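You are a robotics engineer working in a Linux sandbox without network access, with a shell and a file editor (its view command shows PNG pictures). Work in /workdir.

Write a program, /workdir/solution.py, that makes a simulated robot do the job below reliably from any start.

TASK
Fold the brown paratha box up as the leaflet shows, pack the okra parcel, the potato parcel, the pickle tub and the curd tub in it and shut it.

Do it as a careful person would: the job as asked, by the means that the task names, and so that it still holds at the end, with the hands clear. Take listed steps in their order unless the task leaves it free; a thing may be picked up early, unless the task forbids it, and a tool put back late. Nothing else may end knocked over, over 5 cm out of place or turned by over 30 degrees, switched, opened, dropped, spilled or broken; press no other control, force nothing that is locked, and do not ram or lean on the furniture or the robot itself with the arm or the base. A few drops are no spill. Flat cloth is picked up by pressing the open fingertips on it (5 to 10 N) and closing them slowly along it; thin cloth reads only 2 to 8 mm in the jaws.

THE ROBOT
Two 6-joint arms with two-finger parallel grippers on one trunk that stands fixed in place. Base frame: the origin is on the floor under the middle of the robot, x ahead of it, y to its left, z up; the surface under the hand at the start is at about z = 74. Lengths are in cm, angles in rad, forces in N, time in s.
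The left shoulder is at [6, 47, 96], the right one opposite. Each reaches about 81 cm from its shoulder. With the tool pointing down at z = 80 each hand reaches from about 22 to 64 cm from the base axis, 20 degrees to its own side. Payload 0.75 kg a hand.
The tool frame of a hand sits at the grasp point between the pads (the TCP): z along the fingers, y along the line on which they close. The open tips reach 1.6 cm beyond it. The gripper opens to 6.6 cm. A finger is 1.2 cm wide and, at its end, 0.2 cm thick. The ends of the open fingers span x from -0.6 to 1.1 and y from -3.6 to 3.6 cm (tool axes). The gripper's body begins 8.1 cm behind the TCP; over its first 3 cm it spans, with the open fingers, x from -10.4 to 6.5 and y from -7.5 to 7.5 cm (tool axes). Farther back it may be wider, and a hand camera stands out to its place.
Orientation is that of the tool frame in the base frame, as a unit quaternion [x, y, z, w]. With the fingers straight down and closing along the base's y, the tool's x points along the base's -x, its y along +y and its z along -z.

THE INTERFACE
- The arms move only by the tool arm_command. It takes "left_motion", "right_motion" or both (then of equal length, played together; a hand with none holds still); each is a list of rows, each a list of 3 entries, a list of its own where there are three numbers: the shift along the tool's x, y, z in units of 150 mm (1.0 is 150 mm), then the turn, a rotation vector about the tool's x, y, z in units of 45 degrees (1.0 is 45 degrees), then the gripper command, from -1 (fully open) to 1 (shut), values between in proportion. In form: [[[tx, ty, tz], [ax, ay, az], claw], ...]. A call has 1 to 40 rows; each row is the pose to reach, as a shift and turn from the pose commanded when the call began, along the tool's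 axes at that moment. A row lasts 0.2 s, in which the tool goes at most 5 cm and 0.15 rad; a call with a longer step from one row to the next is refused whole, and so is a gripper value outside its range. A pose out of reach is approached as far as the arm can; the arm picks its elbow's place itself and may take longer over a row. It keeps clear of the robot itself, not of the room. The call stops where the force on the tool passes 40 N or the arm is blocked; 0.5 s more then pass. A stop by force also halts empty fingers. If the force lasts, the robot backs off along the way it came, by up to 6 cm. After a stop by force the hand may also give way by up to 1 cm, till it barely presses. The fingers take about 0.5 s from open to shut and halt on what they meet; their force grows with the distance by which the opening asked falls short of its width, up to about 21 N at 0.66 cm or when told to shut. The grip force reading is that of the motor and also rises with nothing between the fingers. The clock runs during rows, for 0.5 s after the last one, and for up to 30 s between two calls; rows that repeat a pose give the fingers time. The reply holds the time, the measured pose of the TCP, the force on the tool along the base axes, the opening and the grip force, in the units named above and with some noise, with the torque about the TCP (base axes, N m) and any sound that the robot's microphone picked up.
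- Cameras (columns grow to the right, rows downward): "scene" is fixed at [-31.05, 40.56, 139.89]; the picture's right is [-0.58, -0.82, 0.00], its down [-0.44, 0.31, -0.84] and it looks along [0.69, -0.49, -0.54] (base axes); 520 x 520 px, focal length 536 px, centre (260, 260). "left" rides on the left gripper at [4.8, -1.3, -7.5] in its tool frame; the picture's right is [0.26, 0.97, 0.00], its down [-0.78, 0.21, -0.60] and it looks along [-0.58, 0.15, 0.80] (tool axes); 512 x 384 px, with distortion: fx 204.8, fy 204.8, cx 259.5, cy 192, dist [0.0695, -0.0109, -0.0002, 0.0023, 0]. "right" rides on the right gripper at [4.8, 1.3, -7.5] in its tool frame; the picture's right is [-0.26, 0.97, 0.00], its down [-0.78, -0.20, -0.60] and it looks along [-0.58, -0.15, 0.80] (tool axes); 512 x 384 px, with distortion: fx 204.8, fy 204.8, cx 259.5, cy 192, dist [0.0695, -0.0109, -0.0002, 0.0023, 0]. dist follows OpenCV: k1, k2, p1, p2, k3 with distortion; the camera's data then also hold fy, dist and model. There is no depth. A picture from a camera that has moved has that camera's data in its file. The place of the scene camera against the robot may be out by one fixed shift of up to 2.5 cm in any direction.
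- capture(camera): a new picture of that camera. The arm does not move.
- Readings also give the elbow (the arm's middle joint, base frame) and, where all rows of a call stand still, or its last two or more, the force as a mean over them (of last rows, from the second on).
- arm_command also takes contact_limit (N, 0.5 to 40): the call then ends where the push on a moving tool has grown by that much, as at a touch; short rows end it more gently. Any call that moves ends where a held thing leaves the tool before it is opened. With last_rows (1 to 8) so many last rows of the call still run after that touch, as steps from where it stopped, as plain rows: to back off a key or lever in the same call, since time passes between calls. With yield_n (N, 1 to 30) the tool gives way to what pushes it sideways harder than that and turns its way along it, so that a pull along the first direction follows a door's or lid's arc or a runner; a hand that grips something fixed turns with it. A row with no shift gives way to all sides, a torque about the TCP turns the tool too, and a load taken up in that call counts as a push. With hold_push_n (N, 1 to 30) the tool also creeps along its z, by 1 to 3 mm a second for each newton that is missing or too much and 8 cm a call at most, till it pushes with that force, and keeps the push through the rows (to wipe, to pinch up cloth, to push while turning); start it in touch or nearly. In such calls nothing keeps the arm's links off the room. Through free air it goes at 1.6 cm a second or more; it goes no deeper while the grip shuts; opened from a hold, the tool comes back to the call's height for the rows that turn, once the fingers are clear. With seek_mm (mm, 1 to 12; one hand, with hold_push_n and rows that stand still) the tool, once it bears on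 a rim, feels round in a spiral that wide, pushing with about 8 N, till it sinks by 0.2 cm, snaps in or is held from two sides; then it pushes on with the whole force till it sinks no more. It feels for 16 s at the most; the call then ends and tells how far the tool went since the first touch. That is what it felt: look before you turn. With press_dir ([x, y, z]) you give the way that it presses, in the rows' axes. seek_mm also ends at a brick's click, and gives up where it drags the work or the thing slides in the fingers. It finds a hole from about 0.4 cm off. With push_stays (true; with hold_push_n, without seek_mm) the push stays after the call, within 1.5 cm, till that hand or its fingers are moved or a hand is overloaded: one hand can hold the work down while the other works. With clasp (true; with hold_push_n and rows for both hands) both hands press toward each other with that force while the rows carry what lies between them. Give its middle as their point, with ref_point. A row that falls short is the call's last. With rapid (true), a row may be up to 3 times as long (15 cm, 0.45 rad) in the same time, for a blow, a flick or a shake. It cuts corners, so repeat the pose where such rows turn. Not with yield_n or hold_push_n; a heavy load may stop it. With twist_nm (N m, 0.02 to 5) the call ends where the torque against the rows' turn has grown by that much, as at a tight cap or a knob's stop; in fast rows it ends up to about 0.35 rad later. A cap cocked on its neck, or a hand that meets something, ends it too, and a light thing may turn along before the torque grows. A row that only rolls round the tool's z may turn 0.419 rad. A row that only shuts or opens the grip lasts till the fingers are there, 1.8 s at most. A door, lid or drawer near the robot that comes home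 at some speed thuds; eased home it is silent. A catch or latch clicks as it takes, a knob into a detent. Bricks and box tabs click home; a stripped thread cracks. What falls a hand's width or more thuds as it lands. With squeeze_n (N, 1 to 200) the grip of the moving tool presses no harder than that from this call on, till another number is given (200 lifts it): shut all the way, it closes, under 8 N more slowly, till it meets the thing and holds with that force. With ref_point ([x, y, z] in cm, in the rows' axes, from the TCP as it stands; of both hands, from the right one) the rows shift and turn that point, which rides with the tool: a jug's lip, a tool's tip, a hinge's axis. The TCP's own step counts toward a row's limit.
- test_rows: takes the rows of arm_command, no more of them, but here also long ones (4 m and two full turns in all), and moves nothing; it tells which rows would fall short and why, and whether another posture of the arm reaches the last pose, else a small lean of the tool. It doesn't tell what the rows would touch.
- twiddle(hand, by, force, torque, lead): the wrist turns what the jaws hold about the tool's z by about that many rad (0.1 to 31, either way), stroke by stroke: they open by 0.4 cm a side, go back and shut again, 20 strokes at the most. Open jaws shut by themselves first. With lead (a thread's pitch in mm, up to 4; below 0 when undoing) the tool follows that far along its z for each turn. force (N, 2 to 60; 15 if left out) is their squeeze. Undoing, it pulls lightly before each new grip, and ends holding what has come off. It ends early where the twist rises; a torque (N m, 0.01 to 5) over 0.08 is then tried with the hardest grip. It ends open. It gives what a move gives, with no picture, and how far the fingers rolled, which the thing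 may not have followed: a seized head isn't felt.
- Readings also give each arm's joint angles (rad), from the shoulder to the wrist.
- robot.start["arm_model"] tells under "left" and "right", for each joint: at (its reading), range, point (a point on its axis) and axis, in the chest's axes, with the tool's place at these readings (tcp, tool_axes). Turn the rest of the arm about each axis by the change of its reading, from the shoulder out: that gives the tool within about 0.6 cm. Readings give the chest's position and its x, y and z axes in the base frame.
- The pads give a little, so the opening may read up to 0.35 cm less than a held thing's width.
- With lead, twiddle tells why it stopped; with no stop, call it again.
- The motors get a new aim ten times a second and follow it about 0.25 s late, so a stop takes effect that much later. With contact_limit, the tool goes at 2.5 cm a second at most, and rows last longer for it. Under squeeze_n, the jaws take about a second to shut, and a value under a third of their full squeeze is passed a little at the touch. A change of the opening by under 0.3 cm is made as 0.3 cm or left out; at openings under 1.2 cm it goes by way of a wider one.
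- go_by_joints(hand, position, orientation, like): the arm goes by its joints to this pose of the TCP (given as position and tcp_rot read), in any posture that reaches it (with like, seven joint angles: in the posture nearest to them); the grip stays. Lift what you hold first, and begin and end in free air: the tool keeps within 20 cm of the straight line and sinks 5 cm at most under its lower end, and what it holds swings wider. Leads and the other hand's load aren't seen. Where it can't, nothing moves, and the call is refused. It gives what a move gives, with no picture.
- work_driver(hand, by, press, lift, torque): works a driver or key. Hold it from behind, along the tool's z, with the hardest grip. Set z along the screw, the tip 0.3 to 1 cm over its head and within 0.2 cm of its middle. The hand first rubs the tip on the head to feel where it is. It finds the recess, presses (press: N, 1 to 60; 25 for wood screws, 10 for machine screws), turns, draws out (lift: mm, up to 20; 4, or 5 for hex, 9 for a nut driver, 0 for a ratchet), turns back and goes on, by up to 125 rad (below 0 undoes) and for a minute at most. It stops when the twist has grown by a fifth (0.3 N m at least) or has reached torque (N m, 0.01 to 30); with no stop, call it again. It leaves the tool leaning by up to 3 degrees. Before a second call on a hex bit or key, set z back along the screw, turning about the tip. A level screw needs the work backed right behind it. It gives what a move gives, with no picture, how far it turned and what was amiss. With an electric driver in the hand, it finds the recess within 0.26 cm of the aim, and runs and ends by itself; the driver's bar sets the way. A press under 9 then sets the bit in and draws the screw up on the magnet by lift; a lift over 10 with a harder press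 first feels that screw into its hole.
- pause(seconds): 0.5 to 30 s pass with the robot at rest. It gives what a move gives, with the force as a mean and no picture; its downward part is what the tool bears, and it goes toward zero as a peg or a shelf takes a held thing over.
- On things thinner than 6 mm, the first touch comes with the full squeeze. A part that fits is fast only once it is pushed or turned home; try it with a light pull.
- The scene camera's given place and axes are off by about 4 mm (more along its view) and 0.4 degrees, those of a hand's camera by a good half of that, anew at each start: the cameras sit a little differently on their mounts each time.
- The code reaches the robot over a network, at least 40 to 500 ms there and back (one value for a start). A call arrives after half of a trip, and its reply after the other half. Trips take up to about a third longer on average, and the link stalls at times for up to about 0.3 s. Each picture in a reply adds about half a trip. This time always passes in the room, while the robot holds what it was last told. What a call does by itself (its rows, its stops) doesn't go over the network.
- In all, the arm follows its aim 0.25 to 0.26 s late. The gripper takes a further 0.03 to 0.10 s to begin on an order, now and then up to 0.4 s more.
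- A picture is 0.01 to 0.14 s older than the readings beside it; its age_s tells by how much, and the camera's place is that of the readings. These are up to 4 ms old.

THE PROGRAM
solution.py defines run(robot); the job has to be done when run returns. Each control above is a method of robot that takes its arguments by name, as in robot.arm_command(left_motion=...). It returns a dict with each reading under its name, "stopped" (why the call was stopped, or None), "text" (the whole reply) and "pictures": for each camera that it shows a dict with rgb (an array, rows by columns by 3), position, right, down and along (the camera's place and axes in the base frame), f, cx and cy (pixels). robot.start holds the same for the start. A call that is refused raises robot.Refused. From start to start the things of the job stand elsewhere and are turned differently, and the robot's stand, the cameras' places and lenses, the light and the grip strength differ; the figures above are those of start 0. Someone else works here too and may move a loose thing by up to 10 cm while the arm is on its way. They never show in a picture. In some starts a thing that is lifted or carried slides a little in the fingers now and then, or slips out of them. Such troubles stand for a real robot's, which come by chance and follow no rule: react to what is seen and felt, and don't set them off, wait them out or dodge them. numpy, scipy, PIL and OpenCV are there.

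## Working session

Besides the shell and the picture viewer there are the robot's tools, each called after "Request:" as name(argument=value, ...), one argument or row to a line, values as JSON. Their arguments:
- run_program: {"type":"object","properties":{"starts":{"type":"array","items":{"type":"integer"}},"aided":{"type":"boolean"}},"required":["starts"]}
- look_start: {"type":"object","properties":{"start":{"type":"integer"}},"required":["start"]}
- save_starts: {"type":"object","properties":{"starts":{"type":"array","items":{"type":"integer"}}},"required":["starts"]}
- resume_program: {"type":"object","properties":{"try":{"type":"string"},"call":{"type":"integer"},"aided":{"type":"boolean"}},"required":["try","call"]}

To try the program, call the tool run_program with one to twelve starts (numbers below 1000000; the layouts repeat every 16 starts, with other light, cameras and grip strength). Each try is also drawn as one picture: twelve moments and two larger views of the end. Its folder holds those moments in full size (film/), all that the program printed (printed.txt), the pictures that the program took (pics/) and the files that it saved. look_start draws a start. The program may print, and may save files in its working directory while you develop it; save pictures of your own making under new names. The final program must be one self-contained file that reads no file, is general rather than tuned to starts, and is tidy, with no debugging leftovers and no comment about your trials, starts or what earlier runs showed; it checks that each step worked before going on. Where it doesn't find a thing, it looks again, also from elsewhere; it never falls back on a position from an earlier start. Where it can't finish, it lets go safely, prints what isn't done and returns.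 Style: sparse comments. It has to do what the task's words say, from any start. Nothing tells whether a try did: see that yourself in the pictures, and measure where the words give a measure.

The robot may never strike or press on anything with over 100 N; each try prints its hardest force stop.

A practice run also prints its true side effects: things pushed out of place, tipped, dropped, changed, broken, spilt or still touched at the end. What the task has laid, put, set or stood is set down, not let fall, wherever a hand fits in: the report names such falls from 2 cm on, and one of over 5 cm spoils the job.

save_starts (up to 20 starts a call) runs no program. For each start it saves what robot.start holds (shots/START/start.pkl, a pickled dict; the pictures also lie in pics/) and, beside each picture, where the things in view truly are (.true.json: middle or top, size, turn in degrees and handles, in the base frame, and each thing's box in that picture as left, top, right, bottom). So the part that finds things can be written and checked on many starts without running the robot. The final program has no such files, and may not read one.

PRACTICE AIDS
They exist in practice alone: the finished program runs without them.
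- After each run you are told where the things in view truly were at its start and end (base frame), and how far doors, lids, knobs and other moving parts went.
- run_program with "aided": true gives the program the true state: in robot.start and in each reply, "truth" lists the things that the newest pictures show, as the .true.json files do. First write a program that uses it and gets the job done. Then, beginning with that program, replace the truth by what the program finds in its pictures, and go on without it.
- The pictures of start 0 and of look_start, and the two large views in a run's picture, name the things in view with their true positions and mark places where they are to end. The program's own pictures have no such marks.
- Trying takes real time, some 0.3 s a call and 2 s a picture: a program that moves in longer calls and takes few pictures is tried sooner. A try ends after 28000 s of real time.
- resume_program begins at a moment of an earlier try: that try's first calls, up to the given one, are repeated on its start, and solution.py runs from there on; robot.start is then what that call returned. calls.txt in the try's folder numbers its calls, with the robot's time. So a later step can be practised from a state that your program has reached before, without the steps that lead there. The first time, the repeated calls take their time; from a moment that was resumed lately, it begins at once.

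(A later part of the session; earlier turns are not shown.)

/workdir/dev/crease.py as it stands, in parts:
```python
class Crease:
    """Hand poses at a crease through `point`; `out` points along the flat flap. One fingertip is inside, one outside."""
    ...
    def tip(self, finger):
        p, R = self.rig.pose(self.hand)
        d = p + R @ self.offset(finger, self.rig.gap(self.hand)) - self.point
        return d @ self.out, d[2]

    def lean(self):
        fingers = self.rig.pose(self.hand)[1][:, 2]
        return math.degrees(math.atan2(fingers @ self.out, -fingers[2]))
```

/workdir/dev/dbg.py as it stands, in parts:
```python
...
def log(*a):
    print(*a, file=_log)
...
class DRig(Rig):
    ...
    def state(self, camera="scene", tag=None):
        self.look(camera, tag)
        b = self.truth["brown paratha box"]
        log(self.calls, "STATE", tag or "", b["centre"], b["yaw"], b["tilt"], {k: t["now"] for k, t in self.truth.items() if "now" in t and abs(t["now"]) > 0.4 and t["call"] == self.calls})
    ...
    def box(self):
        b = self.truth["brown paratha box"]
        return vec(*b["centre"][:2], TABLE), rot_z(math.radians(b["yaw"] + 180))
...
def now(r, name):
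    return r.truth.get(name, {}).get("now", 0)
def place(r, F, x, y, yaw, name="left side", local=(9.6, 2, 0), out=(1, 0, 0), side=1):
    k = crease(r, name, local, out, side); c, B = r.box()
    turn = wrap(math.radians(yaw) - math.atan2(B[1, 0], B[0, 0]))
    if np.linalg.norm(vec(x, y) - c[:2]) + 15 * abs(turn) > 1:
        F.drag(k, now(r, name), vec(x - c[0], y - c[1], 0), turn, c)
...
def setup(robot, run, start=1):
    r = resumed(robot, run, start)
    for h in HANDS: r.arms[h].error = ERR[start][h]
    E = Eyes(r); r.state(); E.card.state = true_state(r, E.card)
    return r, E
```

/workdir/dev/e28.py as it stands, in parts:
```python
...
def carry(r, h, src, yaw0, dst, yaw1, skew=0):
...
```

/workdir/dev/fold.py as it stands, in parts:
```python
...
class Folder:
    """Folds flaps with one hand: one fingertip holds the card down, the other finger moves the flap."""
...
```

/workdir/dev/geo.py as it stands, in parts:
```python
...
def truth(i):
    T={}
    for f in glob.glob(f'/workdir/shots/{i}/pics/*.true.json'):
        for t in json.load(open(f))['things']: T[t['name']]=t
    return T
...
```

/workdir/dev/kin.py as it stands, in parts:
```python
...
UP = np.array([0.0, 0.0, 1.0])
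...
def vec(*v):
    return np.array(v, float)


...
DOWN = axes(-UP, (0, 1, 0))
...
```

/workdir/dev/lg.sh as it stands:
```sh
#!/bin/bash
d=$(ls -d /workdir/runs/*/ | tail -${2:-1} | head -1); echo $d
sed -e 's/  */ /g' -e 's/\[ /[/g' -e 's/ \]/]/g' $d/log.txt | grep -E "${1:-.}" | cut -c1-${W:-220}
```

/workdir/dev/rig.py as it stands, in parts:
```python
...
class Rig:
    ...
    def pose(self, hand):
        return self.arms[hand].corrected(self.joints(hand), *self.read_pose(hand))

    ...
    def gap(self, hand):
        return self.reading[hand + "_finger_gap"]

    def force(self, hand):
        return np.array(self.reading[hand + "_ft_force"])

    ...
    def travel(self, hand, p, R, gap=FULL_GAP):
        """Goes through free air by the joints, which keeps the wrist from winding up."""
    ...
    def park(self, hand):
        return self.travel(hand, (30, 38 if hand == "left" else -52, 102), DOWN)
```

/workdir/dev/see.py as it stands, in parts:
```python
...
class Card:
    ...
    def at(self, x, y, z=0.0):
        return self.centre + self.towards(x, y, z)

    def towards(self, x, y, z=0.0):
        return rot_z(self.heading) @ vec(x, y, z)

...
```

Request:
resume_program(
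  try="051_start1",
  call=628,
  aided=true,
)

```text
start 1: the program ran to its end; ended at 956 s after 45 calls; force stops 0; side effects: none; picture: runs/054_start1/film.png
truly, at the start (base frame, cm): brown paratha box middle [32.5, -30.1, 74.1], turned -174.0 degrees; okra parcel middle [46.1, 9.1, 75.6], turned 133.0 degrees; brown paratha box inside top [32.5, -30.2, 74.2], turned -174.0 degrees; potato parcel middle [41.4, 14.1, 75.6], turned 135.0 degrees; pickle tub middle [37.4, 0.5, 75.8], turned 134.0 degrees; curd tub middle [32.4, 5.7, 75.8], turned 134.0 degrees; brown paratha box left side middle [44.7, -28.9, 74.1], turned to 0.0 degrees (shut 90.0, open 0.0); brown paratha box front wall middle [31.2, -17.6, 74.1], turned to -0.0 degrees (shut 90.0, open 0.0); brown paratha box left front ear middle [43.3, -16.3, 74.1], turned to -0.0 degrees (shut 90.0, open 0.0); brown paratha box wall top middle [30.9, -14.8, 74.1], turned to -0.0 degrees (shut 90.0, open 0.0); brown paratha box inner wall middle [30.6, -12.0, 74.1], turned to -0.0 degrees (shut 90.0, open 0.0); brown paratha box back wall middle [33.8, -42.6, 74.1], turned to -0.0 degrees (shut 90.0, open 0.0); brown paratha box right side middle [20.4, -31.4, 74.1], turned to 0.0 degrees (shut 90.0, open 0.0); brown paratha box left back ear middle [45.9, -41.3, 74.1], turned to 0.0 degrees (shut 90.0, open 0.0); order tray middle [40.3, 8.3, 74.6], turned 134.0 degrees; leaflet middle [65.2, -33.4, 87.3], turned -88.0 degrees
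truly, at the end (base frame, cm): brown paratha box middle [30.8, -18.1, 74.1], turned 178.0 degrees; okra parcel middle [46.1, 9.2, 75.6], turned 133.0 degrees; brown paratha box inside top [30.8, -18.2, 74.2], turned 178.0 degrees; potato parcel middle [41.5, 14.2, 75.6], turned 135.0 degrees; pickle tub middle [37.4, 0.6, 75.8], turned 134.0 degrees; curd tub middle [32.4, 5.8, 75.8], turned 134.0 degrees; brown paratha box wall top middle [31.2, -8.3, 79.3], turned to 85.4 degrees (shut 90.0, open 0.0); brown paratha box front wall middle [31.2, -8.1, 76.7], turned to 89.5 degrees (shut 90.0, open 0.0); brown paratha box right side middle [21.2, -17.7, 76.7], turned to 89.1 degrees (shut 90.0, open 0.0); brown paratha box lid flap middle [29.5, -51.2, 82.5], turned to 83.8 degrees (shut 90.0, open 0.0); brown paratha box left side middle [40.4, -18.5, 76.7], turned to 89.9 degrees (shut 90.0, open 0.0); brown paratha box lid middle [29.8, -42.4, 77.7], turned to 5.0 degrees (shut 90.0, open 0.0); brown paratha box left lid wing middle [39.0, -42.6, 79.8], turned to 91.5 degrees (shut 90.0, open 0.0); brown paratha box right lid wing middle [20.6, -41.8, 79.8], turned to 91.0 degrees (shut 90.0, open 0.0); brown paratha box right back ear middle [23.6, -27.5, 76.7], turned to 90.2 degrees (shut 90.0, open 0.0); order tray middle [40.3, 8.4, 74.6], turned 134.0 degrees
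truly, parts that move: brown paratha box left side turns from 90 (shut) to 0 (open) degrees: 0 at the start, 0 to 89.9 on the way, 89.9 at the end; brown paratha box front wall turns from 90 (shut) to 0 (open) degrees: -0 at the start, -0 to 90.4 on the way, 89.5 at the end; brown paratha box left front ear turns from 90 (shut) to 0 (open) degrees: -0 at the start, -0 to -0 on the way, -0 at the end; brown paratha box wall top turns from 90 (shut) to 0 (open) degrees: -0 at the start, -0 to 88 on the way, 85.4 at the end; brown paratha box inner wall turns from 90 (shut) to 0 (open) degrees: -0 at the start, -0 to -0 on the way, -0 at the end; brown paratha box back wall turns from 90 (shut) to 0 (open) degrees: -0 at the start, -1.6 to 64.1 on the way, 64.1 at the end; brown paratha box right side turns from 90 (shut) to 0 (open) degrees: 0 at the start, 0 to 89.2 on the way, 89.1 at the end; brown paratha box left back ear turns from 90 (shut) to 0 (open) degrees: 0 at the start, 0 to 172 on the way, 89.4 at the end
```

```bash
cd /workdir; W=200 dev/lg.sh '^T|stopp|reach|heard' | sed -E 's/\[[-0-9. ]+\] \[[-0-9. ]+\] L/L/'
```

```text
/workdir/runs/054_start1/
T (array([1.34, 1.02, 0.88, -0.5 , 1.14, 1.39]), np.float64(-3.4751489355595453))
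T 631 L0 g 0.0 w,l,f [0, 0, 91] wings,ears [92, 91, 111, 78] [-2 -4 2] [30.8, -18.1] 178.0 
T 632 L0 g 0.0 w,l,f [0, 0, 91] wings,ears [92, 91, 148, 78] [-2 -3 2] [30.8, -18.1] 178.0 
T 633 L0 g 0.0 w,l,f [0, 0, 91] wings,ears [92, 91, 172, 78] [-4 -2 1] [30.8, -18.1] 178.0 
T 634 L0 g 0.0 w,l,f [0, 0, 91] wings,ears [92, 91, 90, 78] [0 1 -3] [30.8, -18.1] 178.0 
T 636 L-0 g 0.0 w,l,f [0, 0, 91] wings,ears [92, 91, 90, 116] [-3 -2 1] [30.9, -18.1] 178.0 
T 637 L-0 g 0.0 w,l,f [0, 0, 91] wings,ears [92, 91, 90, 147] [-2 -2 1] [30.9, -18.1] 178.0 
T 638 L-0 g 0.0 w,l,f [0, 0, 91] wings,ears [92, 91, 90, 172] [3 2 -1] [30.8, -18.1] 178.0 
T 639 L-0 g 0.0 w,l,f [0, 0, 91] wings,ears [92, 91, 90, 90] [0 0 -3] [30.8, -18.1] 178.0 
T 642 L-0 g 0.06 w,l,f [0, 0, 90] wings,ears [92, 91, 89, 90] [1 -1 4] [30.8, -18.1] 178.0 
T 643 L8 g 0.06 w,l,f [0, 5, 87] wings,ears [92, 91, 89, 90] [-1 1 -3] [30.8, -18.1] 178.0 
T 644 L17 g 0.06 w,l,f [0, 10, 85] wings,ears [92, 91, 89, 90] [0 1 -3] [30.8, -18.1] 178.0 1
T 645 L26 g 0.06 w,l,f [0, 13, 84] wings,ears [92, 91, 89, 90] [0 1 -3] [30.8, -18.1] 178.0 1
T 646 L36 g 0.06 w,l,f [0, 14, 84] wings,ears [92, 91, 89, 90] [-2 -2 -1] [30.8, -18.1] 178.0 1
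T 647 L45 g 0.06 w,l,f [0, 14, 83] wings,ears [92, 91, 89, 90] [-2 -3 -1] [30.8, -18.1] 178.0 1
T 648 L54 g 0.06 w,l,f [0, 14, 82] wings,ears [92, 91, 89, 90] [-2 -4 -1] [30.8, -18.1] 178.0 
T 649 L63 g 0.06 w,l,f [59, 14, 81] wings,ears [92, 91, 89, 90] [-2 -3 0] [30.8, -18.1] 178.0 
T 650 L65 g 0.06 w,l,f [64, 19, 73] wings,ears [92, 91, 89, 90] [-2 -5 4] [30.9, -18.1] 178.0 
T 651 L31 g 0.06 w,l,f [64, 14, 84] wings,ears [92, 91, 89, 90] [4 0 1] [30.8, -18.1] 178.0 
T 652 L31 g 3.97 w,l,f [64, 5, 84] wings,ears [92, 91, 89, 90] [2 1 0] [30.8, -18.1] 178.0 
T 653 L31 g 3.97 w,l,f [64, 5, 84] wings,ears [92, 91, 89, 90] [1 1 -3] [30.8, -18.1] 178.0 
```

```bash
cd /workdir/dev; tail -1 ../runs/054_start1/calls.txt; cat > lidnote.py <<'EOF'
def lid_note(k):
    r = k.rig; b = r.truth["brown paratha box"]; c, B = r.box()
    extra = [l for l in r.reading["text"].split("\n") if not l.startswith(_STD)]
    d = B.T @ (r.truth["lid"]["pivot"] - c)
    log("T", r.calls, vec(*k.tip(-1)), vec(*k.tip(1)), "L%.0f" % k.lean(), "g", r.gap(k.hand), "w,l,f", [round(math.degrees(math.atan2(d[2] - .1, -9.95 - d[1])))] + [round(now(r, n)) for n in ("lid", "lid flap")], "wings,ears", [round(now(r, n)) for n in ("left lid wing", "right lid wing", "left back ear", "right back ear")], r.force(k.hand).round().astype(int), b["centre"][:2], b["yaw"], b["tilt"] or "", *extra)
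EOF
sed -n '/^def grasp/,/^def lid_note/p' e28.py | head -n -1 > carry.py; cat > e31.py <<'EOF'
def run(robot):
    r, E = setup(robot, "054_start1"); card = E.card; h = "right"
    F = Folder(r, h); r.park("left")
    r.travel(h, *Crease(r, h, card.at(9.6, 0), card.towards(1, 0), 1).pose(0, 0, 12, 0, 5))
    place(r, F, 31, -28, 0)
    r.state(); c, B = r.box()
    for name, slot, yaw in (("pickle tub", (3.7, 5.5), 90), ("curd tub", (-3.7, 5.5), 90), ("okra parcel", (0, -5.8), 0), ("potato parcel", (0, 0.05), 0)):
        t = r.truth[name]; lift = 0.45 * UP
        if "parcel" in name:
            r.travel(h, (30, -35, 95), DOWN)
            carry(r, "left", vec(*t["centre"][:2], 74.4), t["yaw"] - 90, vec(28.5, -6, 74), 0)
            r.state("left"); r.park("left"); t = r.truth[name]
            carry(r, h, vec(*t["centre"][:2], 74) + lift, t["yaw"] % 180 - 90, c + B @ vec(*slot, 0.2) + lift, 0)
        else:
            carry(r, h, vec(*t["centre"][:2], 74.4), 45, c + B @ vec(*slot, 0.2), yaw, 20)
        r.state("right")
        log("T", name, B.T @ (r.truth[name]["centre"] - c), r.truth[name]["yaw"], r.truth[name]["tilt"])
    r.state("scene")
EOF
./mk.sh kin.py rig.py see.py eyes.py crease.py fold.py dbg.py lidnote.py carry.py e31.py
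```

```text
673 955.6 s capture
```

```bash
cd /workdir; ls dev; wc -l dev/*.py; cat dev/mk.sh; cat dev/kin.py dev/rig.py
```

```text
base0.py
bundle.py
cal1.pkl
cal1.py
cal2.pkl
cal2.py
cal3.py
carry.py
crease.py
dbg.py
e1.py
e10.py
e11.py
e12.py
e13.py
e14.py
e15.py
e16.py
e17.py
e18.py
e19.py
e2.py
e20.py
e21.py
e22.py
e23.py
e24.py
e25.py
e26.py
e27.py
e28.py
e29.py
e3.py
e30.py
e31.py
e4.py
e5.py
e6.py
e7.py
e8.py
e9.py
eyes.py
fing.py
fold.py
fr.py
fr2.py
geo.py
kin.py
lg.sh
lib.py
lidnote.py
mk.sh
mont.py
rig.py
see.py
t1.py
t10.py
t11.py
t12.py
t2.py
t3.py
t4.py
t5.py
t6.py
t7.py
t8.py
t9.py
top.py
top2.py
    93 dev/base0.py
   103 dev/bundle.py
    16 dev/cal1.py
    21 dev/cal2.py
    21 dev/cal3.py
    16 dev/carry.py
    28 dev/crease.py
   138 dev/dbg.py
    25 dev/e1.py
    57 dev/e10.py
    19 dev/e11.py
    12 dev/e12.py
    24 dev/e13.py
     9 dev/e14.py
    19 dev/e15.py
     8 dev/e16.py
    13 dev/e17.py
     6 dev/e18.py
    10 dev/e19.py
    22 dev/e2.py
    19 dev/e20.py
    12 dev/e21.py
    20 dev/e22.py
    42 dev/e23.py
    21 dev/e24.py
    17 dev/e25.py
    14 dev/e26.py
    36 dev/e27.py
    45 dev/e28.py
    19 dev/e29.py
    20 dev/e3.py
    34 dev/e30.py
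    18 dev/e31.py
    43 dev/e4.py
    47 dev/e5.py
    62 dev/e6.py
    43 dev/e7.py
    55 dev/e8.py
    19 dev/e9.py
    99 dev/eyes.py
    25 dev/fing.py
   151 dev/fold.py
    17 dev/fr.py
    22 dev/fr2.py
    39 dev/geo.py
   140 dev/kin.py
    28 dev/lib.py
     5 dev/lidnote.py
    19 dev/mont.py
   148 dev/rig.py
   253 dev/see.py
    19 dev/t1.py
    10 dev/t10.py
    36 dev/t11.py
    16 dev/t12.py
    45 dev/t2.py
    18 dev/t3.py
     9 dev/t4.py
    19 dev/t5.py
    17 dev/t6.py
    20 dev/t7.py
    11 dev/t8.py
    20 dev/t9.py
    22 dev/top.py
    21 dev/top2.py
  2475 total
#!/bin/bash
cd /workdir/dev; cat "$@" > ../solution.py; python3 -m py_compile ../solution.py
import itertools
import math
import re

import cv2
import numpy as np
from scipy.ndimage import gaussian_filter1d, map_coordinates
from scipy.optimize import least_squares
from scipy.spatial.transform import Rotation

HANDS = ("left", "right")
UP = np.array([0.0, 0.0, 1.0])
TABLE = 74.0
TIP = 1.6
FULL_GAP = 6.6


def vec(*v):
    return np.array(v, float)


def unit(v):
    v = np.asarray(v, float)
    return v / np.linalg.norm(v)


def rot(v):
    return cv2.Rodrigues(np.asarray(v, float).reshape(3, 1))[0]


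def rotvec(R):
    return Rotation.from_matrix(R).as_rotvec()


def rot_z(a):
    c, s = math.cos(a), math.sin(a)
    return np.array([[c, -s, 0], [s, c, 0], [0, 0, 1.0]])


def rot_y(a):
    c, s = math.cos(a), math.sin(a)
    return np.array([[c, 0, s], [0, 1.0, 0], [-s, 0, c]])


def wrap(a):
    return (a + math.pi) % (2 * math.pi) - math.pi


def axes(z, y):
    """Tool orientation with the fingers along z, closing as nearly as possible along y."""
    z = unit(z)
    y = unit(np.asarray(y, float) - z * np.dot(y, z))
    return np.column_stack([np.cross(y, z), y, z])


DOWN = axes(-UP, (0, 1, 0))


class Arm:
    """Kinematics of one arm; `error` holds joint offsets, base turn and shift, camera turn and shift."""

    USED = [0, 1, 3, 4, 5, 6]
    STIFFNESS = np.array([7000.0, 24000.0, 20000.0, 12000.0, 16000.0, 3000.0])

    def __init__(self, hand, start):
        model = start["arm_model"][hand]
        points = np.array(model["point"])
        self.sign = -1.0 if hand == "left" else 1.0
        self.shoulder = points[1] + np.round(start["chest position"], 1)
        self.upper = np.linalg.norm(points[3] - points[1])
        self.fore = np.linalg.norm(points[5] - points[3])
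        self.hand = np.linalg.norm(np.array(model["tcp"]) - points[5])
        elbow = points[3] - points[1]
        heading = self.sign * model["at"][0]
        reach = elbow[0] * math.cos(heading) + elbow[1] * math.sin(heading)
        self.crank = math.atan2(reach, elbow[2]) - model["at"][1]
        self.range = np.array(model["range"])[self.USED]
        self.error = np.zeros(18)

    def links(self, q):
        turn = rot_z(self.sign * q[0])
        elbow = self.shoulder + turn @ rot_y(q[1] + self.crank)[:, 2] * self.upper
        fore = turn @ rot_y(q[1] + q[2])
        wrist = elbow + fore[:, 2] * self.fore
        R = fore @ rot_z(self.sign * q[3]) @ rot_y(q[4]) @ rot_z(self.sign * q[5])
        return elbow, wrist, wrist + R[:, 2] * self.hand, R

    def forward(self, q):
        return self.links(q)[2:]

    def inverse(self, p, R, near=None):
        """Joint angles with the elbow up, and how far the pose lies beyond the reach."""
        d = p - R[:, 2] * self.hand - self.shoulder
        heading, flat, far = math.atan2(d[1], d[0]), math.hypot(d[0], d[1]), np.linalg.norm(d)
        beyond = far - (self.upper + self.fore)
        far = min(far, self.upper + self.fore - 1e-6)
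        slope = math.atan2(flat, d[2])
        inner = [math.acos(np.clip((a * a + far * far - b * b) / (2 * a * far), -1, 1))
                 for a, b in ((self.upper, self.fore), (self.fore, self.upper))]
        lift, fore = slope - inner[0] - self.crank, slope + inner[1]
        W = (rot_z(heading) @ rot_y(fore)).T @ R
        roll, bend = math.atan2(W[1, 2], W[0, 2]), math.acos(np.clip(W[2, 2], -1, 1))
        spin = math.atan2(W[2, 1], -W[2, 0])
        q = vec(self.sign * heading, lift, fore - lift, self.sign * roll, bend, self.sign * spin)
        if near is not None:
            flipped = np.r_[q[:3], q[3] + math.pi, -bend, q[5] + math.pi]
            options = [near + wrap(o - near) for o in (q, flipped)]
            q = min(options, key=lambda o: np.abs(o - near).sum())
        return q, beyond

    def give(self, q, force, at):
        """How far the soft joints must be driven past q to push with this force at a point of the tool."""
        p, R = self.forward(q)
        moved = [self.forward(q + d) for d in 1e-5 * np.eye(6)]
        return np.array([force @ (p1 - p + (R1 - R) @ at) for p1, R1 in moved]) / 1e-5 / self.STIFFNESS

    def true_pose(self, q, error=None):
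        e = self.error if error is None else error
        p, R = self.forward(q + e[:6])
        base = rot(e[6:9])
        return self.shoulder + base @ (p - self.shoulder) + e[9:12], base @ R

    def joints_for(self, p, R, near=None):
        e = self.error
        base = rot(e[6:9])
        q, beyond = self.inverse(self.shoulder + base.T @ (p - e[9:12] - self.shoulder), base.T @ R,
                                 None if near is None else near + e[:6])
        return q - e[:6], beyond

    def corrected(self, q, p, R, error=None):
        """The true place of a frame on the gripper that reads as (p, R) at joint angles q."""
        p0, R0 = self.forward(q)
        p1, R1 = self.true_pose(q, error)
        return p1 + R1 @ R0.T @ (p - p0), R1 @ R0.T @ R

    def camera(self, q, p, R, error=None):
        e = self.error if error is None else error
        p, R = self.corrected(q, p, R, e)
        return p + R @ e[15:18], R @ rot(e[12:15])



class Trouble(Exception):
    """A step of the job did not work."""


class Rig:
    """Moves the hands along paths given as true poses in the base frame."""

    FRICTION = np.array([0.004, 0.010, 0.009, 0.006, 0.009, 0.007])
    LEVER = np.array([45.0, 45.0, 35.0, 15.0, 25.0, 8.0])
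    BODY = np.array([(x, y, z) for x, y in ((-10.4, 0), (6.5, 0), (2.5, 7.5), (2.5, -7.5), (-2.5, 7.5), (-2.5, -7.5))
                     for z in (-8.1, -12)])

    def __init__(self, robot):
        self.robot = robot
        self.reading = robot.start
        self.arms = {hand: Arm(hand, robot.start) for hand in HANDS}
        self.opening = {hand: self.gap(hand) for hand in HANDS}
        self.aim, self.target, self.lead, self.load, self.sag = {}, {}, {}, {}, {}
        for hand in HANDS:
            self.give_up(hand)

    def give_up(self, hand):
        """The robot has dropped its aim and holds the hand where it is."""
        self.aim[hand], self.target[hand] = self.read_pose(hand), self.joints(hand)
        self.lead[hand], self.load[hand], self.sag[hand] = np.zeros((3, 6))

    def joints(self, hand):
        return np.array(self.reading[hand + "_joint angles"])[Arm.USED]

    def read_pose(self, hand):
        return np.array(self.reading[hand + "_position"]), self.arms[hand].forward(self.joints(hand))[1]

    def pose(self, hand):
        return self.arms[hand].corrected(self.joints(hand), *self.read_pose(hand))

    def goal(self, hand):
        return self.arms[hand].true_pose(self.target[hand])

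    def gap(self, hand):
        return self.reading[hand + "_finger_gap"]

    def force(self, hand):
        return np.array(self.reading[hand + "_ft_force"])

    def look(self, camera):
        picture = dict(self.robot.capture(camera=camera)["pictures"][camera])
        picture["camera"] = camera
        if camera in HANDS:
            picture["joints"], picture["gap"] = self.joints(camera), self.gap(camera)
        return picture

    def rows(self, hand, ways, step, turn, push=None, at=(0.4, 0, 1.55)):
        """Joint angles, openings and loads, row by row, through (position, orientation[, opening]) waypoints."""
        arm, q, gap, load = self.arms[hand], self.target[hand], self.opening[hand], self.load[hand]
        p, R = self.goal(hand)
        out = []
        for number, way in enumerate(ways):
            p1, R1 = np.asarray(way[0], float), way[1]
            gap1 = way[2] if len(way) > 2 else gap
            w = rotvec(R.T @ R1)
            n = max(1, math.ceil(max(np.linalg.norm(p1 - p) / step, np.linalg.norm(w) / turn) - 1e-6))
            for k in range(1, n + 1):
                q = arm.joints_for(p + (p1 - p) * k / n, R @ rot(w * k / n), q)[0]
                wanted = np.zeros(6) if push is None else arm.give(q, push, np.asarray(at, float))
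                load = load + (wanted - load) / (1 if number else n - k + 1)
                out.append((q, gap + (gap1 - gap) * k / n, load))
            p, R, gap = p1, R1, gap1
        return out

    def play(self, hand, rows, carrying=False, **options):
        """Sends rows, led a little to make up for the joints' friction; tells if they all ran."""
        arm = self.arms[hand]
        while rows:
            (p0, R0), motion, passed = self.aim[hand], [], []
            p, R = p0, R0
            for number, (q, gap, load) in enumerate(rows):
                lead = np.clip(self.lead[hand] + 2 * (q - self.target[hand]), -self.FRICTION, self.FRICTION)
                p1, R1 = arm.forward(q + load + lead + self.sag[hand])
                w = rotvec(R.T @ R1)
                n = 1 + int(max(np.linalg.norm(p1 - p) / 4.9, np.linalg.norm(w) / 0.145))
                if len(motion) + n > 40:
                    break
                claw = 1.0 if gap <= 0 else float(np.clip((3.3 - gap) / 3.39, -1, 1))
                for s in np.arange(1, n + 1) / n:
                    motion.append([(R0.T @ (p + s * (p1 - p) - p0) / 15).tolist(),
                                   (rotvec(R0.T @ R @ rot(s * w)) * 4 / math.pi).tolist(), claw])
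                    passed.append(number + 1)
                p, R = self.aim[hand] = p1, R1
                self.target[hand], self.opening[hand], self.load[hand], self.lead[hand] = q, gap, load, lead
            self.reading = self.robot.arm_command(**{hand + "_motion": motion}, **options)
            self.note(hand, len(motion))
            let_go = re.search(r"stopped in row (\d+).*held thing left", self.reading["text"])
            if let_go and not carrying:
                self.aim[hand] = self.read_pose(hand)
                rows = rows[passed[int(let_go[1]) - 1] - 1:]
            elif self.reading["stopped"] or hand + " hand out of reach" in self.reading["text"]:
                self.give_up(hand)
                return False
            else:
                rows = rows[passed[-1]:]
        return True

    def note(self, hand, rows):
        pass

    def move(self, hand, *ways, step=3.5, turn=0.09, push=None, at=(0.4, 0, 1.55), **options):
        return self.play(hand, self.rows(hand, ways, step, turn, push, at), **options)

    def grip(self, hand, gap, **options):
        return self.play(hand, [(self.target[hand], gap, self.load[hand])] * 3, **options)

    def go(self, hand, *ways, within=0.15, **options):
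        """A move through free air that works off what friction and sag leave between the hand and its target."""
        if not self.move(hand, *ways, **options):
            return False
        for _ in range(3):
            p, R = self.pose(hand)
            if np.linalg.norm(p - ways[-1][0]) + 8 * np.linalg.norm(rotvec(R.T @ ways[-1][1])) < 2 * within:
                break
            lack = self.target[hand] - self.joints(hand)
            lack = np.clip(lack, -0.03, 0.03) * (np.abs(lack) > 0.4 * within / self.LEVER)
            self.lead[hand] = np.where(lack * self.lead[hand] < 0, 0.5 * np.sign(lack) * self.FRICTION, self.lead[hand])
            self.sag[hand] = self.sag[hand] + lack
            if not self.play(hand, [(self.target[hand], self.opening[hand], self.load[hand])]):
                return False
        return True

    def posture(self, hand, p, R):
        """The joint angles for a pose, or None where the arm cannot take it."""
        arm = self.arms[hand]
        q, beyond = arm.joints_for(np.asarray(p, float), R)
        read, turned = arm.forward(q)
        inside = (q > arm.range[:, 0] + 0.1).all() and (q < arm.range[:, 1] - 0.1).all()
        return q if beyond < -0.8 and inside and (read + self.BODY @ turned.T)[:, 0].min() > 17.5 else None

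    def travel(self, hand, p, R, gap=FULL_GAP):
        """Goes through free air by the joints, which keeps the wrist from winding up."""
        arm, q0 = self.arms[hand], self.target[hand]
        q1 = arm.joints_for(np.asarray(p, float), R)[0]
        poses = [arm.forward(q0 + s * (q1 - q0)) for s in np.linspace(0, 1, 21)]
        n = math.ceil(20 * max(max(np.linalg.norm(b[0] - a[0]) / 4.2, np.linalg.norm(rotvec(a[1].T @ b[1])) / 0.12)
                               for a, b in zip(poses, poses[1:])) + 1e-6)
        return self.play(hand, [(q0 + k / n * (q1 - q0), gap, np.zeros(6)) for k in range(1, n + 1)])

    def park(self, hand):
        return self.travel(hand, (30, 38 if hand == "left" else -52, 102), DOWN)
```

Request:
resume_program(
  try="054_start1",
  call=673,
  aided=true,
)

```text
start 1: the program ran to its end; ended at 1127 s after 127 calls; force stops 0; side effects: none; picture: runs/055_start1/film.png
truly, at the start (base frame, cm): brown paratha box middle [32.5, -30.1, 74.1], turned -174.0 degrees; okra parcel middle [46.1, 9.1, 75.6], turned 133.0 degrees; brown paratha box inside top [32.5, -30.2, 74.2], turned -174.0 degrees; potato parcel middle [41.4, 14.1, 75.6], turned 135.0 degrees; pickle tub middle [37.4, 0.5, 75.8], turned 134.0 degrees; curd tub middle [32.4, 5.7, 75.8], turned 134.0 degrees; brown paratha box left side middle [44.7, -28.9, 74.1], turned to 0.0 degrees (shut 90.0, open 0.0); brown paratha box front wall middle [31.2, -17.6, 74.1], turned to -0.0 degrees (shut 90.0, open 0.0); brown paratha box left front ear middle [43.3, -16.3, 74.1], turned to -0.0 degrees (shut 90.0, open 0.0); brown paratha box wall top middle [30.9, -14.8, 74.1], turned to -0.0 degrees (shut 90.0, open 0.0); brown paratha box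 inner wall middle [30.6, -12.0, 74.1], turned to -0.0 degrees (shut 90.0, open 0.0); brown paratha box back wall middle [33.8, -42.6, 74.1], turned to -0.0 degrees (shut 90.0, open 0.0); brown paratha box right side middle [20.4, -31.4, 74.1], turned to 0.0 degrees (shut 90.0, open 0.0); brown paratha box left back ear middle [45.9, -41.3, 74.1], turned to 0.0 degrees (shut 90.0, open 0.0); order tray middle [40.3, 8.3, 74.6], turned 134.0 degrees; leaflet middle [65.2, -33.4, 87.3], turned -88.0 degrees
truly, at the end (base frame, cm): brown paratha box middle [30.8, -28.1, 74.1], turned -179.0 degrees; okra parcel middle [30.9, -33.8, 75.4], turned 90.0 degrees; brown paratha box inside top [30.8, -28.2, 74.2], turned -179.0 degrees; potato parcel middle [30.5, -28.1, 75.4], turned 90.0 degrees; pickle tub middle [34.1, -22.2, 75.6], turned 179.0 degrees; curd tub middle [26.9, -22.5, 75.6], turned 177.0 degrees; brown paratha box wall top middle [30.7, -18.3, 79.3], turned to 85.4 degrees (shut 90.0, open 0.0); brown paratha box inner wall middle [30.7, -18.6, 76.8], turned to 93.8 degrees (shut 90.0, open 0.0); brown paratha box right side middle [21.2, -28.2, 76.7], turned to 89.1 degrees (shut 90.0, open 0.0); brown paratha box front wall middle [30.7, -18.1, 76.7], turned to 89.5 degrees (shut 90.0, open 0.0); brown paratha box left side middle [40.4, -28.0, 76.7], turned to 90.0 degrees (shut 90.0, open 0.0); brown paratha box right back ear middle [24.1, -37.9, 76.7], turned to 90.1 degrees (shut 90.0, open 0.0); brown paratha box left back ear middle [37.8, -37.7, 76.7], turned to 89.4 degrees (shut 90.0, open 0.0); brown paratha box back wall middle [31.0, -40.6, 74.6], turned to 11.0 degrees (shut 90.0, open 0.0); brown paratha box lid middle [31.1, -52.4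, 77.8], turned to 5.0 degrees (shut 90.0, open 0.0); brown paratha box right lid wing middle [21.9, -52.3, 79.9], turned to 91.0 degrees (shut 90.0, open 0.0)
truly, parts that move: brown paratha box left side turns from 90 (shut) to 0 (open) degrees: 0 at the start, 0 to 90 on the way, 90 at the end; brown paratha box front wall turns from 90 (shut) to 0 (open) degrees: -0 at the start, -0 to 90.4 on the way, 89.5 at the end; brown paratha box left front ear turns from 90 (shut) to 0 (open) degrees: -0 at the start, -0 to 90 on the way, 89.6 at the end; brown paratha box wall top turns from 90 (shut) to 0 (open) degrees: -0 at the start, -0 to 88 on the way, 85.4 at the end; brown paratha box inner wall turns from 90 (shut) to 0 (open) degrees: -0 at the start, -0 to 93.8 on the way, 93.8 at the end; brown paratha box back wall turns from 90 (shut) to 0 (open) degrees: -0 at the start, -0.2 to 11.1 on the way, 11 at the end; brown paratha box right side turns from 90 (shut) to 0 (open) degrees: 0 at the start, 0 to 89.2 on the way, 89.1 at the end; brown paratha box left back ear turns from 90 (shut) to 0 (open) degrees: 0 at the start, 0 to 172 on the way, 89.4 at the end
```

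```bash
cd /workdir; W=200 dev/lg.sh '^T|SEE|STATE|stopp|reach|heard' | tail -40; tail -5 runs/054_start1/calls.txt; tail -3 runs/055_start1/calls.txt; cat dev/e30.py dev/e31.py dev/carry.py dev/lidnote.py
```

```text
/workdir/runs/055_start1/
656 STATE [30.8, -18.1, 74.1] 178.0 0 {'left side': 89.9, 'right side': 89.1, 'lid': 5.0, 'inner wall': 93.7, 'left front ear': 89.6, 'front wall': 89.5, 'left lid wing': 91.5, 'wall top': 85.4, 'righ
659 STATE [30.8, -18.1, 74.1] 178.0 0 {'back wall': 10.9, 'left back ear': 89.4, 'right back ear': 90.2, 'left side': 89.9, 'right side': 89.1, 'inner wall': 93.7, 'left front ear': 89.6, 'front wall'
671 STATE [30.8, -28.1, 74.1] -179.0 0 {'back wall': 11.1, 'left back ear': 89.4, 'right back ear': 90.1, 'left side': 90.0, 'right side': 89.1, 'inner wall': 93.8, 'left front ear': 89.6, 'front wall
T carry [1.06 0.8 1.36 -0.25 0.62 0.42] [0.61 0.42 2.17 0.59 0.44 -1.54]
T width 4.67
689 STATE [30.8, -28.1, 74.1] -179.0 0 {'back wall': 11.1, 'left back ear': 89.4, 'right back ear': 90.1, 'left side': 90.0, 'right side': 89.1, 'inner wall': 93.8, 'left front ear': 89.6, 'front wall
T pickle tub [3.4 5.84 1.6] 179.0 0
T carry [1.2 0.88 1.22 -0.3 0.72 0.58] [0.75 0.31 2.4 0.83 0.31 -1.66]
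T width 4.67
707 STATE [30.8, -28.1, 74.1] -179.0 0 {'back wall': 11.1, 'left back ear': 89.4, 'right back ear': 90.1, 'left side': 90.0, 'right side': 89.1, 'inner wall': 93.8, 'front wall': 89.5, 'wall top': 85.
T curd tub [-3.8 5.67 1.6] 177.0 0
T carry [0.78 0.93 1.06 -0.05 1.14 1.45] [1.19 1.06 0.81 -0.05 1.26 1.11]
T width 4.38
721 STATE [30.8, -28.1, 74.1] -179.0 0 {'back wall': 11.1, 'left back ear': 89.4, 'right back ear': 90.1, 'left side': 90.0, 'right side': 89.1, 'inner wall': 93.8, 'front wall': 89.5, 'wall top': 85.
T carry [1.12 0.68 1.56 -0.11 0.89 1.18] [0.54 0.26 2.38 -0.12 0.49 0.6]
T width 4.42
741 STATE [30.8, -28.1, 74.1] -179.0 0 {'back wall': 11.0, 'left back ear': 89.4, 'right back ear': 90.1, 'left side': 90.0, 'right side': 89.1, 'lid': 5.0, 'inner wall': 93.8, 'front wall': 89.5, 'wa
T okra parcel [0. -5.7 1.4] 90.0 0
T carry [0.77 0.71 1.5 -0.05 0.92 1.48] [1.19 1.06 0.81 -0.05 1.26 1.11]
T width 4.38
759 STATE [30.8, -28.1, 74.1] -179.0 0 {'back wall': 11.0, 'left back ear': 89.4, 'right back ear': 90.1, 'left side': 90.0, 'right side': 89.1, 'inner wall': 93.8, 'front wall': 89.5, 'wall top': 85.
T carry [1.13 0.68 1.57 -0.11 0.88 1.19] [0.71 0.32 2.26 -0.12 0.55 0.76]
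T width 4.38
781 STATE [30.8, -28.1, 74.1] -179.0 0 {'back wall': 11.0, 'left back ear': 89.4, 'right back ear': 90.1, 'left side': 90.0, 'right side': 89.1, 'lid': 5.0, 'inner wall': 93.8, 'front wall': 89.5, 'wa
T potato parcel [-0.3 0.01 1.4] 90.0 0
782 STATE [30.8, -28.1, 74.1] -179.0 0 {'back wall': 11.0, 'left back ear': 89.4, 'right back ear': 90.1, 'left side': 90.0, 'right side': 89.1, 'lid': 5.0, 'inner wall': 93.8, 'front wall': 89.5, 'wa
669 951.5 s arm_command
670 952.7 s arm_command
671 954.2 s arm_command
672 955.4 s arm_command
673 955.6 s capture
798 1126.2 s arm_command
799 1126.3 s capture
800 1126.6 s capture
def run(robot):
    r, E = setup(robot, "051_start1"); card = E.card; h = "right"
    F = Folder(r, h)
    place(r, F, 31, -18.2, -2)
    r.state(); card.state = true_state(r, card)
    Crease.note = lid_note
    hold = Crease(r, "left", card.at(-2.5, 9.72), card.towards(0, 1), -1, skew=-25)
    log("T", r.arms["left"].joints_for(*hold.pose(0, 0, 2.8, 0, 2)[:2]))
    r.travel(h, card.at(5, -12, 14), DOWN, 0)
    r.travel("left", *hold.pose(0, 0, 11, 0, 2.2)); r.go("left", hold.pose(0, 0, 7, 0, 2.2)); r.go("left", hold.pose(0, 0, 2.5, 0, 2.2)); r.grip("left", 0, squeeze_n=200)
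    for sx, skew in ((1, -12), (-1, 25)):
        k = Crease(r, h, card.at(9.6 * sx, -9.7), card.towards(0, -1), 1, skew=skew)
        def at(e, height=3.7, clear=0.0):
            a = math.radians(e); n = vec(math.cos(a), -math.sin(a))
            d = 3.2 * vec(-math.sin(a), -math.cos(a)) + n * (0.1 + clear) + (0.6 * n[0], 0.45 * n[1])
            p, R, g = k.pose(0, -d[1], height, 0, 0)
            return p + card.towards(sx * d[0], 0), R, g
        r.go(h, at(70, 9, 1), at(70, 3.7, 1))
        for es in ((80, 95, 110), (125, 140), (155, 166)):
            r.move(h, *[at(e) for e in es], step=0.6); k.note()
        r.move(h, at(130), at(90), at(80, 3.7, 0.5), at(80, 9, 0.5), step=1.5); k.note()
    k = Crease(r, h, card.at(0, -9.95), card.towards(0, -1), 1)
    def held(theta, gap, up=0, pull=0):
        a = math.radians(theta)
        return k.pose(0, *((24.5 + pull) * vec(math.cos(a), math.sin(a)) + (2.4 + up) * vec(-math.sin(a), math.cos(a))), min(0.9 * theta, 65), gap)
    r.travel(h, *held(0, 4, 7))
    r.go(h, held(0, 4), step=2); r.grip(h, 0, squeeze_n=200); k.note()
    for a in (10, 20, 30, 40, 50, 60, 70, 80):
        r.move(h, held(a - 5, 0, pull=0.1), held(a, 0, pull=0.1), push=2 * (math.cos(math.radians(a)) * k.out + math.sin(math.radians(a)) * UP)); k.note()
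    r.move(h, *[held(a, 0) for a in range(75, 34, -5)]); k.note()
    r.grip(h, 4); k.note()
    r.move(h, held(35, 4, 6)); k.note()
    r.grip("left", 2.2); r.move("left", hold.pose(0, 0, 11, 0, 2.2))
    r.state("scene")
def run(robot):
    r, E = setup(robot, "054_start1"); card = E.card; h = "right"
    F = Folder(r, h); r.park("left")
    r.travel(h, *Crease(r, h, card.at(9.6, 0), card.towards(1, 0), 1).pose(0, 0, 12, 0, 5))
    place(r, F, 31, -28, 0)
    r.state(); c, B = r.box()
    for name, slot, yaw in (("pickle tub", (3.7, 5.5), 90), ("curd tub", (-3.7, 5.5), 90), ("okra parcel", (0, -5.8), 0), ("potato parcel", (0, 0.05), 0)):
        t = r.truth[name]; lift = 0.45 * UP
        if "parcel" in name:
            r.travel(h, (30, -35, 95), DOWN)
            carry(r, "left", vec(*t["centre"][:2], 74.4), t["yaw"] - 90, vec(28.5, -6, 74), 0)
            r.state("left"); r.park("left"); t = r.truth[name]
            carry(r, h, vec(*t["centre"][:2], 74) + lift, t["yaw"] % 180 - 90, c + B @ vec(*slot, 0.2) + lift, 0)
        else:
            carry(r, h, vec(*t["centre"][:2], 74.4), 45, c + B @ vec(*slot, 0.2), yaw, 20)
        r.state("right")
        log("T", name, B.T @ (r.truth[name]["centre"] - c), r.truth[name]["yaw"], r.truth[name]["tilt"])
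    r.state("scene")
def grasp(yaw, skew):
    return rot_z(math.radians(yaw)) @ DOWN @ rot_y(math.radians(-skew))
def carry(r, h, src, yaw0, dst, yaw1, skew=0):
    R = grasp(yaw0, skew); R1 = grasp(yaw1, skew)
    p, p1 = src + 2.3 * UP, dst + 2.4 * UP
    log("T carry", r.posture(h, p, R), r.posture(h, p1, R1))
    r.travel(h, p + 9 * UP, R, 6.2)
    r.go(h, (p + 4 * UP, R)); r.go(h, (p, R), step=1.5)
    r.grip(h, 0, squeeze_n=5); r.grip(h, 0)
    width = r.gap(h)
    r.move(h, (p + 8 * UP, R), carrying=True)
    r.go(h, (p1 + 8 * UP, R1), carrying=True)
    r.go(h, (p1 + 3 * UP, R1), carrying=True); r.go(h, (p1, R1), step=1.0, carrying=True)
    r.grip(h, width + 0.7)
    r.move(h, (p1 + 9 * UP, R1))
    log("T width", width)
def lid_note(k):
    r = k.rig; b = r.truth["brown paratha box"]; c, B = r.box()
    extra = [l for l in r.reading["text"].split("\n") if not l.startswith(_STD)]
    d = B.T @ (r.truth["lid"]["pivot"] - c)
    log("T", r.calls, vec(*k.tip(-1)), vec(*k.tip(1)), "L%.0f" % k.lean(), "g", r.gap(k.hand), "w,l,f", [round(math.degrees(math.atan2(d[2] - .1, -9.95 - d[1])))] + [round(now(r, n)) for n in ("lid", "lid flap")], "wings,ears", [round(now(r, n)) for n in ("left lid wing", "right lid wing", "left back ear", "right back ear")], r.force(k.hand).round().astype(int), b["centre"][:2], b["yaw"], b["tilt"] or "", *extra)
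```

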